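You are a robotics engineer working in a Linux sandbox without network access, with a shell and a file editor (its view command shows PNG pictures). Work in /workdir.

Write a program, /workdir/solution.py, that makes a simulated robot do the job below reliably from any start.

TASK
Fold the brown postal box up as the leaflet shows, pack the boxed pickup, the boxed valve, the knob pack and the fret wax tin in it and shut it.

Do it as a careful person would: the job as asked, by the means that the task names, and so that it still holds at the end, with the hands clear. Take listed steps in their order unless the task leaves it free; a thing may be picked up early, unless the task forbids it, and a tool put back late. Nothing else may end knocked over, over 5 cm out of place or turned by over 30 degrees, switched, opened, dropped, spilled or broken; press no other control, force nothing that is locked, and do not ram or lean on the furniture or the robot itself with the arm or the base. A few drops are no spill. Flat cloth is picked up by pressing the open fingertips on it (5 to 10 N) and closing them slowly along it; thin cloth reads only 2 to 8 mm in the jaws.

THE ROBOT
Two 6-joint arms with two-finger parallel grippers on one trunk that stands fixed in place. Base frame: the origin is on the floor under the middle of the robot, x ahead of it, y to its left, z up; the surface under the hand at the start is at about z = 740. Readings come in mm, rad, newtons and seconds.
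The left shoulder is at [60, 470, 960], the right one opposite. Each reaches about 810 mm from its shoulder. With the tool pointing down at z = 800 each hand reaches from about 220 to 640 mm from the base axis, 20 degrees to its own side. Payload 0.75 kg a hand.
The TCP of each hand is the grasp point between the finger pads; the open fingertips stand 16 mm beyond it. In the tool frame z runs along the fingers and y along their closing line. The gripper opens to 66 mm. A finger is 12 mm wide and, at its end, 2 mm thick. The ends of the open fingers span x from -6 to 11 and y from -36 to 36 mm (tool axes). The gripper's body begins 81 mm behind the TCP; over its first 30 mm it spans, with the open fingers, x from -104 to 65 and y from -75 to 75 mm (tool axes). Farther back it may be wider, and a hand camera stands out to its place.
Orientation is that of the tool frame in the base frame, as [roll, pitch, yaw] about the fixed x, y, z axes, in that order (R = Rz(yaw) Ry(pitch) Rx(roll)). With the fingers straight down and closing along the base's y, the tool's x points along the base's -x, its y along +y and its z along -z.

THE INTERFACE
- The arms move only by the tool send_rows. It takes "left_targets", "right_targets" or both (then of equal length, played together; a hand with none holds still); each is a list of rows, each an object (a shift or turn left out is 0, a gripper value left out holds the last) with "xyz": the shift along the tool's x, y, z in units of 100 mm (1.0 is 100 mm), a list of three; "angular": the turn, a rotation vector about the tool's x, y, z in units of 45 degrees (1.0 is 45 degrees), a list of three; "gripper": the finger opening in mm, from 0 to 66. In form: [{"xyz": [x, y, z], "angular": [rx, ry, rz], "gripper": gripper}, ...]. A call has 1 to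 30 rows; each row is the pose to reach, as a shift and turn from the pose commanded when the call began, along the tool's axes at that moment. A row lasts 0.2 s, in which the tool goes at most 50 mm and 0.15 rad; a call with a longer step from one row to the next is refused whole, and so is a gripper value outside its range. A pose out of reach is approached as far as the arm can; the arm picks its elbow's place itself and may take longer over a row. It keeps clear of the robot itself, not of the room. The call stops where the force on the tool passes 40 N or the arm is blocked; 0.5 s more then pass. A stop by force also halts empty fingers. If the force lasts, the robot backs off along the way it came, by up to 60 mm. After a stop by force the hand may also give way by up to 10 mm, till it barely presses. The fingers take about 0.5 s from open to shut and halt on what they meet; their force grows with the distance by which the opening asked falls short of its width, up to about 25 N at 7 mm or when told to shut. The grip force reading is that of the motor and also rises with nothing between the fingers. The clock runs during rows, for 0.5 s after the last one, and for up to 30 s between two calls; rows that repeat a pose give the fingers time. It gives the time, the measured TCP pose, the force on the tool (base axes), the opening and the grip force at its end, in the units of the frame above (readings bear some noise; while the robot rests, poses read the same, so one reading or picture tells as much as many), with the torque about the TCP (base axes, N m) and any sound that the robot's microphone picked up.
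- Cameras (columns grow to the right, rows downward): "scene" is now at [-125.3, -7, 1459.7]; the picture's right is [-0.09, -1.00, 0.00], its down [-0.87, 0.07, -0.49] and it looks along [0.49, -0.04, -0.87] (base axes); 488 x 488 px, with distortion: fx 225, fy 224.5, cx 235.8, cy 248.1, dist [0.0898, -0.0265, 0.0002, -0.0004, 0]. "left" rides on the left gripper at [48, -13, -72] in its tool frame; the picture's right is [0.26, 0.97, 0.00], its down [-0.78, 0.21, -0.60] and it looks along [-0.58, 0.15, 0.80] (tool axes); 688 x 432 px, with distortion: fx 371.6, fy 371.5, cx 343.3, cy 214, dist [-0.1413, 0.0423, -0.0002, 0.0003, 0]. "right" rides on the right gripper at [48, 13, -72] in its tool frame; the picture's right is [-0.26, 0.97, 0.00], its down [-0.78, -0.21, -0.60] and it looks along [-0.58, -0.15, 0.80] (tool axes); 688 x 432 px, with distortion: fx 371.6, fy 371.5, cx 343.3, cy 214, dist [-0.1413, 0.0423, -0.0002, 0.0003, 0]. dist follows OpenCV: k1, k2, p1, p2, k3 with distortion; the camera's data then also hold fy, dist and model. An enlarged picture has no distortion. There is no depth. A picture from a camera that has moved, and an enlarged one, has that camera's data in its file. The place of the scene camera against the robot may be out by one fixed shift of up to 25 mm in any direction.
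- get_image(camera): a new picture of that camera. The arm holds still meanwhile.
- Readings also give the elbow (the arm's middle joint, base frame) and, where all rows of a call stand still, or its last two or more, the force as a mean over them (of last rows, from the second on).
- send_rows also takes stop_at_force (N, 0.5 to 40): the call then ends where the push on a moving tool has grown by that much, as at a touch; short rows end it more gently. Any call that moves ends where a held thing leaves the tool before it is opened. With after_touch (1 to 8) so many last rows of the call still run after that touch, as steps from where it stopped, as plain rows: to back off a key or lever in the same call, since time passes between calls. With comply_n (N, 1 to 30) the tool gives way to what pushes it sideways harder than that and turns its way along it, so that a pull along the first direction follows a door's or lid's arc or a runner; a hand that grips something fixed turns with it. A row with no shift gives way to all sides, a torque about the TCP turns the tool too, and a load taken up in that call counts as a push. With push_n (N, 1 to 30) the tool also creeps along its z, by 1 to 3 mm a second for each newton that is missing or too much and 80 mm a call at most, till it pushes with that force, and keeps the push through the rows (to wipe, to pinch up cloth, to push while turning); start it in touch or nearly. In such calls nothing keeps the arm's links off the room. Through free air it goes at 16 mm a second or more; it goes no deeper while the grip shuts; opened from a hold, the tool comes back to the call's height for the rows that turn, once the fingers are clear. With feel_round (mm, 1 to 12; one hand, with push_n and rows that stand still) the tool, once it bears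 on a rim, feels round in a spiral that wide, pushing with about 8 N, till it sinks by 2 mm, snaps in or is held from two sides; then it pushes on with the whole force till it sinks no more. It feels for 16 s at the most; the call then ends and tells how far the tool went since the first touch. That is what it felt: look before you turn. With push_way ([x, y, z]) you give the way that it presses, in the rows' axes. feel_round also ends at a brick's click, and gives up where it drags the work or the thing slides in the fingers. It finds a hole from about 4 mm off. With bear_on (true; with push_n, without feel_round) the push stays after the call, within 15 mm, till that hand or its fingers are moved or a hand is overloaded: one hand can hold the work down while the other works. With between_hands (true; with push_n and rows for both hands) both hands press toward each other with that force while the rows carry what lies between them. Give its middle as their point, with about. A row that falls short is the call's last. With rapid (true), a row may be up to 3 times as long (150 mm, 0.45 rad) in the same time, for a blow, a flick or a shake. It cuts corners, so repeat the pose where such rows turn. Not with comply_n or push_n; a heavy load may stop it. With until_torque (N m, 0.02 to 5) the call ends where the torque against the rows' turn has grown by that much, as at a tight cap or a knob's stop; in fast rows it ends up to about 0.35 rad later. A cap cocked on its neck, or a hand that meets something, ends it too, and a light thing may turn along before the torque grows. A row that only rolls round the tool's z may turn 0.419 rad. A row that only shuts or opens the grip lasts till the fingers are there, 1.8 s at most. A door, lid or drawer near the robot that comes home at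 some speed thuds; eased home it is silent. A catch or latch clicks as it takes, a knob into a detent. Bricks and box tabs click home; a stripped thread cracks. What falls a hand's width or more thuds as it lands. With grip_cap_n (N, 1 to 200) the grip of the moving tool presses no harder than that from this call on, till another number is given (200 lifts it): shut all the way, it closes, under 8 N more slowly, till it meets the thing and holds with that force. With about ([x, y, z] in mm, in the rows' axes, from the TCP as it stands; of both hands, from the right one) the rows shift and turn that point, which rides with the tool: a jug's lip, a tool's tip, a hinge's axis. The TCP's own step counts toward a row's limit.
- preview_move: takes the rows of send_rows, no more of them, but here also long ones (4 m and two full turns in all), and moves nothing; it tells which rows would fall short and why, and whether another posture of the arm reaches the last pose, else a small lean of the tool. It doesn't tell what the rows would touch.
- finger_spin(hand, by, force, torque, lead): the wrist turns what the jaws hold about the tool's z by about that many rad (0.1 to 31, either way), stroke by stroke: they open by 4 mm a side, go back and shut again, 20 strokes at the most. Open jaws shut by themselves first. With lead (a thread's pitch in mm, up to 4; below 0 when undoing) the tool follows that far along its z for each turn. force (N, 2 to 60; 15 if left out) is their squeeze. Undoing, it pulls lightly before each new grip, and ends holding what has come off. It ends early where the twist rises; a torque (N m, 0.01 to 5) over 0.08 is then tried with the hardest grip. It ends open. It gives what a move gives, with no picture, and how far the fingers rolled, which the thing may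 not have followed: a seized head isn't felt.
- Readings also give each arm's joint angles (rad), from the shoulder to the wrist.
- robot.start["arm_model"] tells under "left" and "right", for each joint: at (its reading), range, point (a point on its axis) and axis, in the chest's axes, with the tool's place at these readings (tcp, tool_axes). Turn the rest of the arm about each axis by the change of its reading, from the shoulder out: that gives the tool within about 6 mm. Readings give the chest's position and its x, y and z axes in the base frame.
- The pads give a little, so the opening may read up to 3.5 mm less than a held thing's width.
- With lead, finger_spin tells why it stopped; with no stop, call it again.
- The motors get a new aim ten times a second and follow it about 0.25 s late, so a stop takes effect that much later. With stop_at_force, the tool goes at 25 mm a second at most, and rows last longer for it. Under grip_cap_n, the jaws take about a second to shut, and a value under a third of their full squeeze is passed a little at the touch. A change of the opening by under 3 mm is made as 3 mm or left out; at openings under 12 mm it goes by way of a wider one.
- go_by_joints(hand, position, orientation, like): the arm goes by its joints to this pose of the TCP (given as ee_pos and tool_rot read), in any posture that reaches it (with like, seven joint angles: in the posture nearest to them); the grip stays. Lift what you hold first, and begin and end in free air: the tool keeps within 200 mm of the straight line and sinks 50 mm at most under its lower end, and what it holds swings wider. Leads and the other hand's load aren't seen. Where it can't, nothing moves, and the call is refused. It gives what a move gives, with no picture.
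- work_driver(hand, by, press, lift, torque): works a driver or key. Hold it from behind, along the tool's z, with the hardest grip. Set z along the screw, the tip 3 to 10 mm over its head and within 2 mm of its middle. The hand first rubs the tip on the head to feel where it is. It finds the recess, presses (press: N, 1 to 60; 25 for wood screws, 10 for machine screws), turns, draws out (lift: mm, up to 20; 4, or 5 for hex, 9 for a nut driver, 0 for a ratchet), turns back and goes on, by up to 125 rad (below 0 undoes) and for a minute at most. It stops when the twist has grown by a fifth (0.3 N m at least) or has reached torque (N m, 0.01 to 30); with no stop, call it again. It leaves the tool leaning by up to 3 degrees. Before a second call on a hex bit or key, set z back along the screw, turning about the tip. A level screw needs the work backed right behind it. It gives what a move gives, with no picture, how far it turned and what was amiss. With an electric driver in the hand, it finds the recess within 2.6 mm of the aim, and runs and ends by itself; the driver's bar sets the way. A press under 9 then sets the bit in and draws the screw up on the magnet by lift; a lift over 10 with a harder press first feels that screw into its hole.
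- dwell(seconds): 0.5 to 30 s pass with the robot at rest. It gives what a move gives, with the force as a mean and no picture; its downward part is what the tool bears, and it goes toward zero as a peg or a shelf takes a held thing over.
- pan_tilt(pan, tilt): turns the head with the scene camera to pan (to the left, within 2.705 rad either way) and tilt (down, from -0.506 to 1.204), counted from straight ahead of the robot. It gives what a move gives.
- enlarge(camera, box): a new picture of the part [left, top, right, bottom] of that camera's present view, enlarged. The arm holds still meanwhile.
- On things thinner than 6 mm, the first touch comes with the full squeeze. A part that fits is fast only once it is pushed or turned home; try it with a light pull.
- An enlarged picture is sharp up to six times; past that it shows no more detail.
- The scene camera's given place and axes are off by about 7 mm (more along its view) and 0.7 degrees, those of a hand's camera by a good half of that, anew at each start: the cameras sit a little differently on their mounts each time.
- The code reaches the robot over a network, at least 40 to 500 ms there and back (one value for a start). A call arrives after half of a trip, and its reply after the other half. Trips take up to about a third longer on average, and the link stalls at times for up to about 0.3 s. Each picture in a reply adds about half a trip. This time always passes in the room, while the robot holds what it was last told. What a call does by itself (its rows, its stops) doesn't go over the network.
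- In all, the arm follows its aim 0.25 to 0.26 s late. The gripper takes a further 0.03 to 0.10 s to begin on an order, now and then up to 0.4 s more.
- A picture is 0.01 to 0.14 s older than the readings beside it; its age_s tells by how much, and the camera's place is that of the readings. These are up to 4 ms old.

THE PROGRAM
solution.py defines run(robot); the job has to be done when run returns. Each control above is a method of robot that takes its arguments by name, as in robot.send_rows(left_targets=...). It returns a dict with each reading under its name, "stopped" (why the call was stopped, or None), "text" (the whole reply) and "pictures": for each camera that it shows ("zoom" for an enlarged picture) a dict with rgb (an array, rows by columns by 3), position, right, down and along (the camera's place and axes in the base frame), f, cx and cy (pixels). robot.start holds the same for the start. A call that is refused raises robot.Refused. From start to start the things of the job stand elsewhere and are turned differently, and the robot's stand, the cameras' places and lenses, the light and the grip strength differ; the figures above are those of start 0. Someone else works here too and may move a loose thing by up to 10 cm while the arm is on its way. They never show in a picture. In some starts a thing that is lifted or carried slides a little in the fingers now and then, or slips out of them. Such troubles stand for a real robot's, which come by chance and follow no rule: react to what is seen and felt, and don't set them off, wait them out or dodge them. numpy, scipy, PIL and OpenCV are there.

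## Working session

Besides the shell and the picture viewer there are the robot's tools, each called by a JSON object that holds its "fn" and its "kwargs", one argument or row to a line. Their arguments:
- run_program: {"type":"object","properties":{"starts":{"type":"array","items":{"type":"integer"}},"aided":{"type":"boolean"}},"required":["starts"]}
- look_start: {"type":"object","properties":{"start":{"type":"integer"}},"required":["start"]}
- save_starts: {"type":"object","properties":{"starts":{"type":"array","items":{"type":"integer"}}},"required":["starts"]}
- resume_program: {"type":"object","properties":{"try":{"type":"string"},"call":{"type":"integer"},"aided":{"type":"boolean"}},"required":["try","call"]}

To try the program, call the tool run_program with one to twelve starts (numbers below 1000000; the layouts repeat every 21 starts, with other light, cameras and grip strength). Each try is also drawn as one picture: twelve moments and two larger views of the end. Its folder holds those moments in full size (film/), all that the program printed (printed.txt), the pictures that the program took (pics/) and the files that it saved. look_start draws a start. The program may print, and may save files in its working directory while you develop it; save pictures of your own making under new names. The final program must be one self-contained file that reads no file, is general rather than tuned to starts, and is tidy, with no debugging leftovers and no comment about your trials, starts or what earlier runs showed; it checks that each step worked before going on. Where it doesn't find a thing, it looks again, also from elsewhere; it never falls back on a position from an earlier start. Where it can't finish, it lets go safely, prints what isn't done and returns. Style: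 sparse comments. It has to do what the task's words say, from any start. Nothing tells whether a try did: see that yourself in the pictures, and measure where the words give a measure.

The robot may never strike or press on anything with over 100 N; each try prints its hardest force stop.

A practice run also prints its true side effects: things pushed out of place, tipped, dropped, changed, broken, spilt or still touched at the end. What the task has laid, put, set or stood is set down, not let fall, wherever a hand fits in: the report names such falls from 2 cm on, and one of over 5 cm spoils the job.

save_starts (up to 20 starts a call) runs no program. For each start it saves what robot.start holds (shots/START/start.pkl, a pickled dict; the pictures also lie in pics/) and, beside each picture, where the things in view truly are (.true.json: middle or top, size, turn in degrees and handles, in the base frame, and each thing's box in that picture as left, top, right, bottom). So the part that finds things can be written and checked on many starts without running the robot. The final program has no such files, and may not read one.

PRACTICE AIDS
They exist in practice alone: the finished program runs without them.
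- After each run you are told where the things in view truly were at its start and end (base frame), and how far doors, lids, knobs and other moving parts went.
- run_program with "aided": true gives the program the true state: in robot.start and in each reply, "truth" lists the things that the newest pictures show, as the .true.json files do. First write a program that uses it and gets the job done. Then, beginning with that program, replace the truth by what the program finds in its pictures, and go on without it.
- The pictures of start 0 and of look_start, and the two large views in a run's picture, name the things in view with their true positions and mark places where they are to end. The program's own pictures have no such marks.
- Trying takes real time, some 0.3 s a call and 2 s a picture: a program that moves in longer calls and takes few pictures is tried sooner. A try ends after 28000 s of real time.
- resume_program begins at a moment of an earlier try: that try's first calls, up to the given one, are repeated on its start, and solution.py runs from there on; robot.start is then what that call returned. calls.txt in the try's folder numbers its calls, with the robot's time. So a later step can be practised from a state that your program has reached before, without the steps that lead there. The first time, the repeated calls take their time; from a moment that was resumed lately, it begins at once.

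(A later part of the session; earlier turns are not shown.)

View /workdir/pics/m.png

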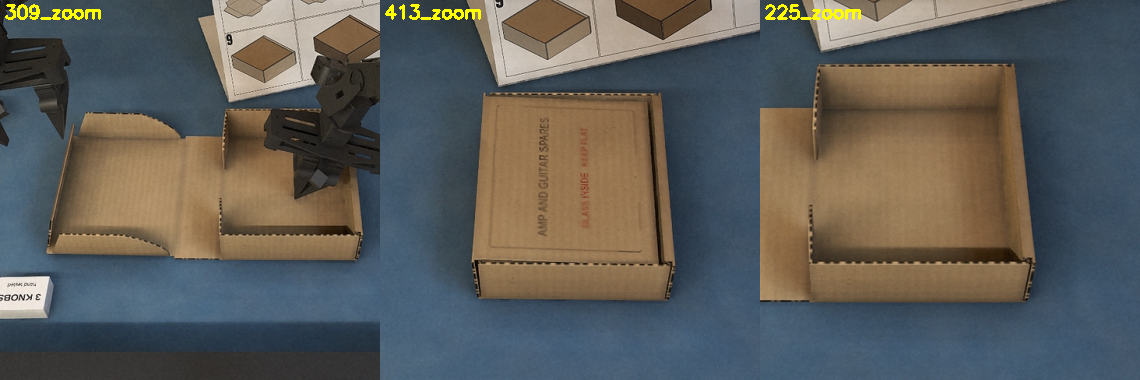

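```bash
cd /workdir/dev; cat outline.py; echo ------; cat a12.py; echo -----; cat top.py
```

```text
exec(open('lib0.py').read()); exec(open('kin.py').read())
from scipy.ndimage import map_coordinates
HALF=[(0,-193.4),(36,-193.4),(38,-196.3),(70,-196.3),(72,-193.4),(91.7,-193.4),(94.5,-134.4),(98,-134.4),(99.3,-134.4),(99.3,-138.4),(137.3,-138.4),(148,-118),(148,-79.5),(149.7,-79.5),(149.7,79.5),(148,79.5),(148,118),(137,138.3),(99.3,138.3),(99.3,135.3),(92.4,135.3),(92.4,140.6),(100.3,141.9),(109.6,148.2),(118.9,158.3),(127.9,172.5),(136.6,189.7),(136.6,263.2),(92.5,280.4),(92.5,288),(87,288),(75,332.1),(0,332.1)]
SLOT=[(35,-78),(35,-73),(72,-73),(72,-78)]
def segs():
    S=[]
    for sg in (1,-1):
        for poly,closed in ((HALF,0),(SLOT,1)):
            P=np.array(poly+poly[:closed],float)
            for i,(a,b) in enumerate(zip(P[:-1],P[1:])):
                d=unit(b-a); n=np.array([d[1],-d[0]])
                S.append((a*[sg,1],b*[sg,1],n*[sg,1],i+100*closed))
    return S
def samples(step=3):
    P=[];N=[];T=[];I=[]
    for a,b,n,i in segs():
        L=np.linalg.norm(b-a)
        if L<4: continue
        k=max(1,int((L-2)/step))
        for t in (np.arange(k)+.5)/k: P.append(np.r_[a+(b-a)*(1+t*(L-2))/L,0]); N.append(np.r_[n,0]); T.append(np.r_[unit(b-a),0]); I.append(i)
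    return map(np.array,(P,N,T,I))
def moved(c,x,pivot):
    Q=rot(x[3:]); d=dict(c); d['position']=pivot+Q@(c['position']-pivot)+x[:3]
    for k in('right','down','along'): d[k]=Q@c[k]
    return d
def feat(c):
    im=cv2.GaussianBlur(c['rgb'].astype(np.float32),(0,0),0.7)
    return (im[...,0]-im[...,2])/(im.sum(-1)+30), im.mean(-1)
def fit(c,B,pivot,sig=(8,0.06),ranges=(60,40,25,15,8,5,4,4),step=3):
    P,N,T,I=samples(step); Pw=P@B.R.T+B.c; Nw=N@B.R.T; Tw=T@B.R.T
    F,L=feat(c); h,w=F.shape; x=np.zeros(6); W=np.diag(1/np.r_[[sig[0]]*3,[sig[1]]*3]**2)
    for rg in ranges:
        cc=moved(c,x,pivot); v=Pw-cc['position']
        Q=Pw+np.outer(np.where((v*Nw).sum(1)>0,2.9,0.3),[0,0,1])
        q=(Q-cc['position'])@np.array([cc['right'],cc['down'],cc['along']]).T
        u=project(cc,Q); t=project(cc,Q+Tw*.5)-u; n=np.stack([t[:,1],-t[:,0]],1); n/=np.linalg.norm(n,axis=1)[:,None]
        sc=((project(cc,Q+Nw*.5)-u)*n).sum(1)*2; n*=np.sign(sc)[:,None]
        ok=(q[:,2]>20)&(np.hypot(q[:,0],q[:,1])<1.25*q[:,2])&(u[:,0]>2)&(u[:,0]<w-3)&(u[:,1]>2)&(u[:,1]<h-3)
        if rg>10: ok&=I<100
        s=np.arange(-rg-4,rg+4.1,0.5); g=u[:,None]+n[:,None]*s[None,:,None]
        f=map_coordinates(F,[g[...,1],g[...,0]],order=1,mode='nearest'); l=map_coordinates(L,[g[...,1],g[...,0]],order=1,mode='nearest')
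        a,b=f[:,:-16],f[:,16:]
        cand=(a>0.07)&(b<-0.06)&(l[:,16:]>25)&(l[:,:-16]>40)
        gr=np.where(cand,f[:,7:-9]-f[:,9:-7],0)/(1+(s[8:-8]/rg)**2)
        k=gr.argmax(1); ok&=gr.max(1)>0.02
        idx=np.clip(k[:,None]+np.arange(-3,4),0,gr.shape[1]-1); ww=np.take_along_axis(np.maximum(f[:,7:-9]-f[:,9:-7],0),idx,1)**2+1e-12
        d=(ww*s[8:-8][idx]).sum(1)/ww.sum(1); tg=u+n*d[:,None]
        for it in range(5):
            res=lambda x:((project(moved(c,x,pivot),Q[ok])-tg[ok])*n[ok]).sum(1)
            r=res(x); J=np.stack([(res(x+e)-r)/e.sum() for e in np.diag([.01]*3+[1e-5]*3)],1)
            s0=max(0.7,rg/6); wt=1/(1+(r/s0)**2)**2/s0**2/3
            H=J.T@(J*wt[:,None])+W; x=x-np.linalg.solve(H,J.T@(wt*r)+W@x)
    return x,np.linalg.inv(H),dict(u=u[ok],tg=tg[ok],r=r,I=I[ok],mm=-r/np.abs(sc[ok]),all=u)
def exact_box(th):
    b=th['brown postal box']; loc={'left side':(-96.6,0),'right side':(96.6,0),'front wall':(0,-81.6),'back wall':(0,81.7),'lid':(0,134.7),'lid flap':(0,287.5),'wall top':(0,-134.4),'inner wall':(0,-141.4),'left lid wing':(-91.8,211.4),'right lid wing':(91.8,211.4)}
    A=np.array([(0,0)]+[v for k,v in loc.items() if k in th]); Z=np.array([b['centre'][:2]]+[th[k]['pivot'][:2] for k in loc if k in th])
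    a,z=(A-A.mean(0))@[1,1j],(Z-Z.mean(0))@[1,1j]; yaw=np.angle((z*a.conj()).sum())
    return Box(Z.mean(0)-rot([0,0,yaw])[:2,:2]@A.mean(0),yaw)
if __name__=='__main__':
    import collections
    acc=collections.defaultdict(list)
    for run in ('011_start0','011_start9'):
        log=pickle.load(open(f'../runs/{run}/log.pkl','rb')); B=exact_box(truth(log[3][3]))
        for l in log:
            if l[1]=='enlarge':
                c=l[3]['pictures']['zoom']; x,C,o=fit(c,B,B.c,sig=(10,0.012),ranges=(25,15,8,5,4,4),step=1.5)
                print(run,x[:3],np.degrees(x[3:]),len(o['r']),np.median(abs(o['r'])).round(2))
                for i,m in zip(o['I'],o['mm']): acc[i].append(m)
    for i in sorted(acc): print(i,(HALF[i],HALF[i+1]) if i<100 else SLOT[i-100],len(acc[i]),np.median(acc[i]).round(2),end=' | ')
------
exec(open('core.py').read()); exec(open('aid.py').read())
np.set_printoptions(precision=2)
O=pickle.load(open('obs.pkl','rb')); out={}
def gn(res,v,sig,n=6,s0=0.4):
    for _ in range(n):
        r=res(v); J=np.stack([(res(v+e)-r)/e.sum() for e in np.diag(sig*1e-4)],1); s=max(s0,2*np.median(abs(r)))
        w=1/(1+(r/s)**2)/s**2/10; H=J.T@(J*w[:,None])+np.diag(sig**-2.); v=v-np.linalg.solve(H,J.T@(w*r)+v/sig**2)
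    return v,np.linalg.inv(H)
for run in O:
    st=pickle.load(open(f'../runs/{run}/start.pkl','rb')); Bc,BR,obs=O[run]
    for hand in HANDS:
        a=Arm(hand,st); S=[d for d in obs if d[0]==hand]
        def res(v):
            a.set(v); return np.concatenate([((project(a.camera(c,q),Q)-tg)*n).sum(1) for h,q,p,R,c,Q,n,tg in S])
        sig=np.r_[[0.03]*6,[6]*3,[0.01]*3,[4]*3,[0.006]*3]
        v,C=gn(res,np.zeros(18),sig)
        print(run,hand,np.median(abs(res(v))).round(2),'off',np.degrees(v[:6]),'base',v[6:9],np.degrees(v[9:12]),'cam',v[12:15],np.degrees(v[15:]))
        out.setdefault(int(run.split('start')[1]),{})[hand]=np.round(v,5).tolist()
        tips=[]
        for x in np.random.default_rng(0).multivariate_normal(v,C,50): a.set(x); tips.append(a.ch.fk(S[0][1])[0])
        print('   tip sd',np.std(tips,0))
open('cals.py','w').write('CALS='+repr(out)+'\n')
-----
exec(open('lib0.py').read())
ims=[]
for s in range(20):
    st=pickle.load(open(f'../shots/{s}/start.pkl','rb')); c=st['pictures']['scene']
    S=0.36
    X,Y=np.meshgrid(np.arange(1000,100,-1/S),np.arange(700,-700,-1/S),indexing='ij')
    u=project(c,np.stack([X,Y,0*X+740],-1)).astype(np.float32)
    im=cv2.remap(c['rgb'],u[...,0],u[...,1],cv2.INTER_CUBIC)[...,::-1].copy()
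    for x in range(200,1000,100):
        cv2.putText(im,str(x),(0,int((1000-x)*S)+4),0,0.35,(0,255,255))
        for y in range(-600,700,100): cv2.circle(im,(int((700-y)*S),int((1000-x)*S)),1,(0,255,255),-1)
    cv2.putText(im,str(s),(40,18),0,0.6,(0,0,255),2)
    ims.append(im)
cv2.imwrite('../pics/m.png',np.vstack([np.hstack(ims[i*4:i*4+4]) for i in range(5)]))
```

```bash
cd /workdir/dev; python3 top.py; python3 - <<'E'
import json,numpy as np
for n in range(20):
    for c in ('scene','left','right'):
        T=[t for t in json.load(open(f'/workdir/shots/{n}/pics/000_{c}.true.json'))['things'] if t['name']=='leaflet']
        if T: print(n,T[0]['centre'],T[0]['yaw'],T[0]['size'] if n<2 else '',end=' | '); break
E
```

```text
(no output)
```

View /workdir/pics/m.png

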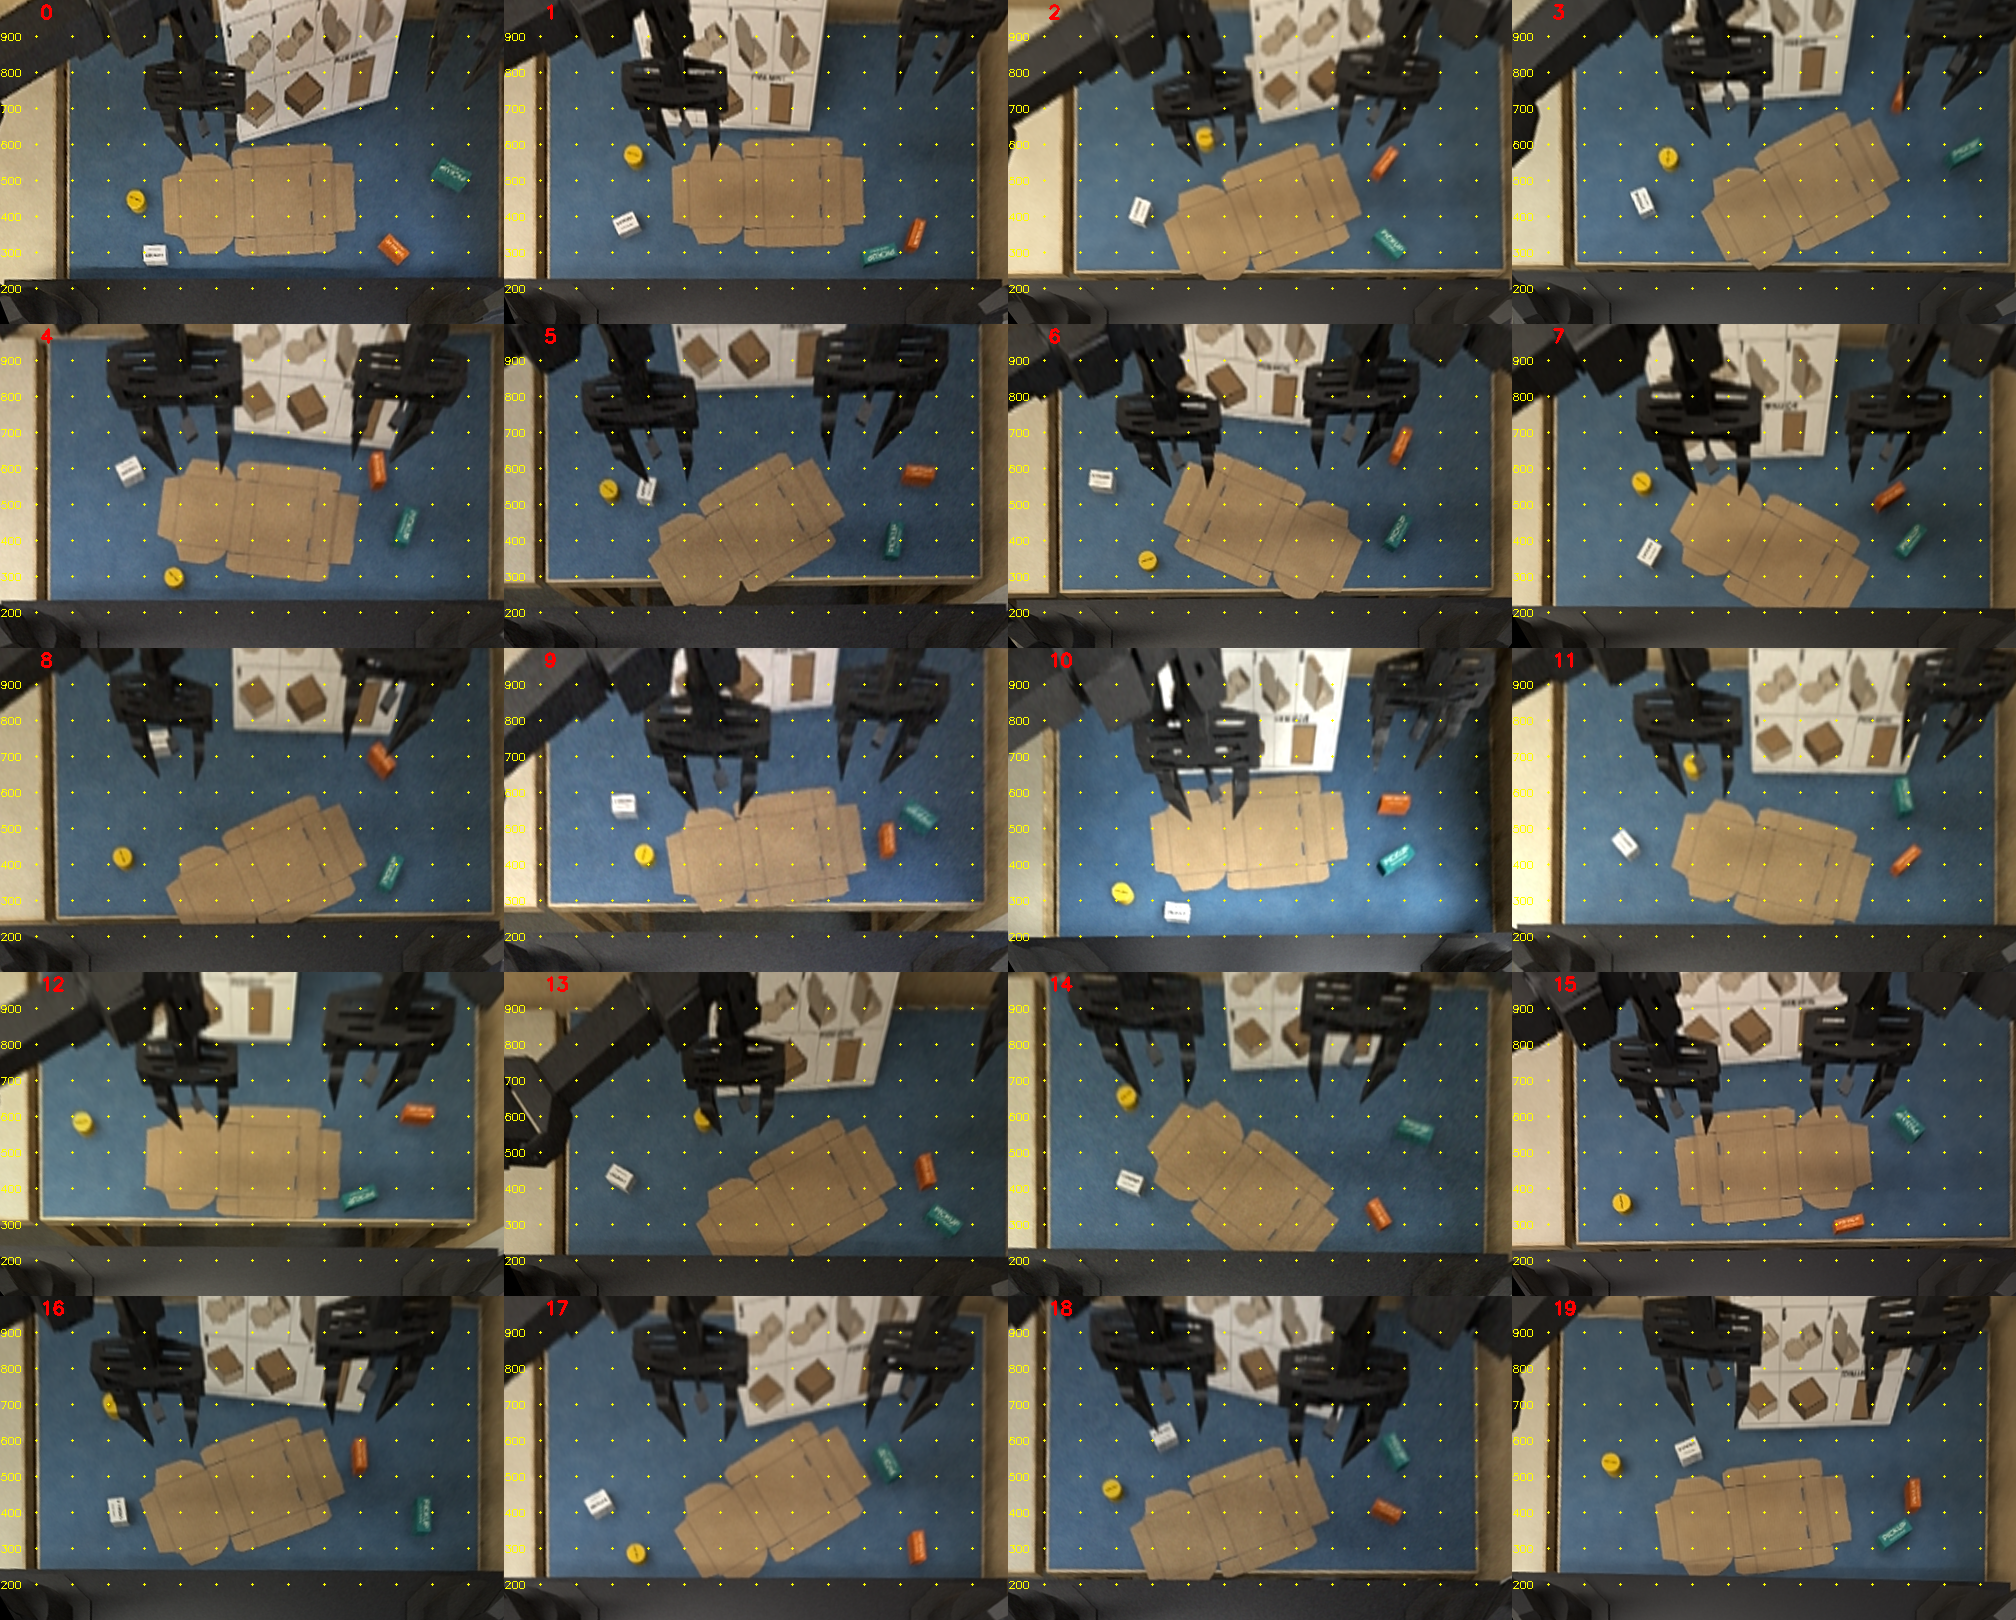

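{"fn": "save_starts", "kwargs": {
  "starts": [21,22,23,24,25,26,27,28,29,30,31,32,33,34,35,36,37,38,39,40]
}}

```text
shots/21: start.pkl, pics/000_scene.true.json, pics/000_right.true.json, pics/000_left.true.json
shots/22: start.pkl, pics/000_scene.true.json, pics/000_right.true.json, pics/000_left.true.json
shots/23: start.pkl, pics/000_scene.true.json, pics/000_right.true.json, pics/000_left.true.json
shots/24: start.pkl, pics/000_scene.true.json, pics/000_right.true.json, pics/000_left.true.json
shots/25: start.pkl, pics/000_scene.true.json, pics/000_right.true.json, pics/000_left.true.json
shots/26: start.pkl, pics/000_scene.true.json, pics/000_right.true.json, pics/000_left.true.json
shots/27: start.pkl, pics/000_scene.true.json, pics/000_right.true.json, pics/000_left.true.json
shots/28: start.pkl, pics/000_scene.true.json, pics/000_right.true.json, pics/000_left.true.json
shots/29: start.pkl, pics/000_scene.true.json, pics/000_right.true.json, pics/000_left.true.json
shots/30: start.pkl, pics/000_scene.true.json, pics/000_right.true.json, pics/000_left.true.json
shots/31: start.pkl, pics/000_scene.true.json, pics/000_right.true.json, pics/000_left.true.json
shots/32: start.pkl, pics/000_scene.true.json, pics/000_right.true.json, pics/000_left.true.json
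shots/33: start.pkl, pics/000_scene.true.json, pics/000_right.true.json, pics/000_left.true.json
shots/34: start.pkl, pics/000_scene.true.json, pics/000_right.true.json, pics/000_left.true.json
shots/35: start.pkl, pics/000_scene.true.json, pics/000_right.true.json, pics/000_left.true.json
shots/36: start.pkl, pics/000_scene.true.json, pics/000_right.true.json, pics/000_left.true.json
shots/37: start.pkl, pics/000_scene.true.json, pics/000_right.true.json, pics/000_left.true.json
shots/38: start.pkl, pics/000_scene.true.json, pics/000_right.true.json, pics/000_left.true.json
shots/39: start.pkl, pics/000_scene.true.json, pics/000_right.true.json, pics/000_left.true.json
shots/40: start.pkl, pics/000_scene.true.json, pics/000_right.true.json, pics/000_left.true.json
```

```bash
cd /workdir/dev; sleep 5; cat > c1.py <<'E'
exec(open('core.py').read()); import json,os
np.set_printoptions(precision=2)
S={}; crops=[]
for n in [*range(20),*range(21,41)]:
    if not os.path.exists(f'../shots/{n}/start.pkl'): continue
    st=pickle.load(open(f'../shots/{n}/start.pkl','rb'))
    for cam,c in st['pictures'].items():
        im=c['rgb'].astype(float); s=im.sum(-1); a=(im[...,0]-im[...,2])/(s+30); b=(im[...,1]-im[...,2])/(s+30)
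        blue=(a<-.1)&(b<-.04)&(s>70)
        if blue.mean()<.03: continue
        tb=np.median(im[blue],0); F=lambda v:[(v[0]-v[2])/(v.sum()+30),(v[1]-v[2])/(v.sum()+30),v.sum()/tb.sum()]
        S.setdefault(('table',cam=='scene'),[]).append(F(tb)[:2]+[tb.sum()/3])
        for t in json.load(open(f'../shots/{n}/pics/000_{cam}.true.json'))['things']:
            if 'box' not in t or (t['name'].startswith('brown') and t['name']!='brown postal box lid'): continue
            l,u,r,d=t['box']; w,h=r-l,d-u
            if min(w,h)<8 or l<2 or u<2 or r>im.shape[1]-3 or d>im.shape[0]-3: continue
            sl=np.s_[int(u+h*.3):int(d-h*.3)+1,int(l+w*.3):int(r-w*.3)+1]; px=im[sl].reshape(-1,3)
            S.setdefault((t['name'][-10:],cam=='scene'),[]).append(F(np.median(px,0)))
            if cam!='scene' and 'brown' not in t['name'] and len(crops)<24 and min(w,h)>40: crops.append(cv2.resize(c['rgb'][max(0,u-10):d+10,max(0,l-10):r+10,::-1],(130,130)))
for k in sorted(S): print(k,len(S[k]),*np.percentile(S[k],[3,50,97],axis=0).T)
cv2.imwrite('../pics/m.png',np.vstack([np.hstack(crops[i:i+8]) for i in range(0,len(crops)//8*8,8)]))
E
python3 c1.py; python3 -c "
import pickle
L=pickle.load(open('/workdir/runs/037_start0/log.pkl','rb'))
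for l in L:
    if l[1]=='enlarge': c=l[3]['pictures']['zoom']; print(l[2],c['rgb'].shape,c['f'],c['cx'],list(c))"
```

```text
('al box lid', False) 10 [0.13 0.16 0.18] [0.08 0.09 0.1 ] [1.15 1.31 1.53]
('al box lid', True) 32 [0.12 0.17 0.19] [0.08 0.09 0.1 ] [1.29 1.44 1.68]
('et wax tin', False) 21 [0.3  0.38 0.49] [0.25 0.31 0.38] [1.17 1.53 1.79]
('et wax tin', True) 35 [0.3  0.4  0.45] [0.26 0.32 0.35] [1.39 1.68 1.9 ]
('knob pack', False) 30 [-0.04  0.02  0.05] [-0.02  0.02  0.03] [0.99 2.28 2.57]
('knob pack', True) 32 [-0.01  0.03  0.05] [0.   0.02 0.04] [1.93 2.45 2.72]
('oxed valve', False) 28 [0.33 0.44 0.51] [0.12 0.16 0.2 ] [0.64 1.25 1.45]
('oxed valve', True) 34 [0.33 0.38 0.43] [0.11 0.15 0.17] [0.89 1.23 1.49]
('table', False) 72 [-0.18 -0.12 -0.11] [-0.09 -0.05 -0.04] [ 76.26  97.67 119.33]
('table', True) 35 [-0.17 -0.13 -0.11] [-0.08 -0.06 -0.05] [ 71.43  86.33 112.53]
('xed pickup', False) 29 [-0.21 -0.16  0.08] [-0.    0.03  0.05] [0.35 1.05 1.48]
('xed pickup', True) 35 [-0.16 -0.11 -0.07] [0.   0.03 0.05] [0.92 1.11 1.44]
{'camera': 'scene', 'box': [201, 205, 288, 291]} (488, 488, 3) 1266.8 195.3 ['position', 'right', 'down', 'along', 'f', 'cx', 'cy', 'age_s', 'rgb']
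{'camera': 'scene', 'box': [201, 205, 288, 291]} (488, 488, 3) 1266.8 195.3 ['position', 'right', 'down', 'along', 'f', 'cx', 'cy', 'age_s', 'rgb']
```

View /workdir/pics/m.png

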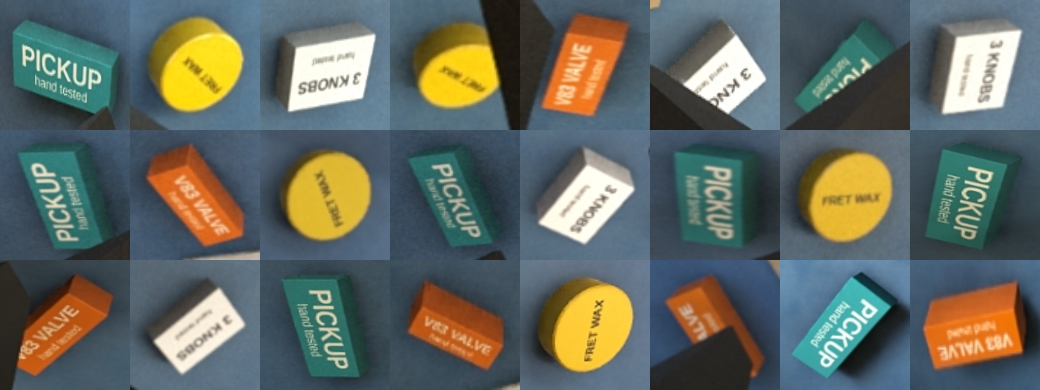

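```bash
cd /workdir; ls; ls dev keep; wc -l dev/*.py
```

```text
dev
keep
pics
runs
shots
solution.py
start0
dev:
RES.py
a10.py
a11.py
a12.py
a13.py
a3.py
a4.py
a5.py
a6.py
a7.py
a8.py
a9.py
aid.py
b.sh
c1.py
cal.pkl
cals.py
clear.py
core.py
e1.py
e2.py
e3.py
e4.py
e5.py
e6.py
e7.py
e8.py
f0.py
f1.py
f2.py
f3.py
f4.py
fake.py
g1.py
g2.py
geo.py
k1.py
kin.py
lib0.py
mont.py
obs.pkl
outline.py
rect.py
res.py
rig2.py
top.py

keep:
aid.py
core.py
f0.py
f1.py
f2.py
f3.py
f4.py
geo.py
    1 dev/RES.py
   12 dev/a10.py
   27 dev/a11.py
   22 dev/a12.py
   23 dev/a13.py
   28 dev/a3.py
   25 dev/a4.py
   11 dev/a5.py
   27 dev/a6.py
   30 dev/a7.py
   18 dev/a8.py
   35 dev/a9.py
   45 dev/aid.py
   21 dev/c1.py
    1 dev/cals.py
   48 dev/clear.py
  183 dev/core.py
   19 dev/e1.py
   22 dev/e2.py
   20 dev/e3.py
   20 dev/e4.py
   22 dev/e5.py
   29 dev/e6.py
   51 dev/e7.py
   37 dev/e8.py
   72 dev/f0.py
   53 dev/f1.py
   43 dev/f2.py
   29 dev/f3.py
   25 dev/f4.py
   54 dev/fake.py
   21 dev/g1.py
   22 dev/g2.py
   26 dev/geo.py
   13 dev/k1.py
   26 dev/kin.py
   89 dev/lib0.py
   13 dev/mont.py
   69 dev/outline.py
   21 dev/rect.py
    5 dev/res.py
   90 dev/rig2.py
   14 dev/top.py
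 1462 total
```

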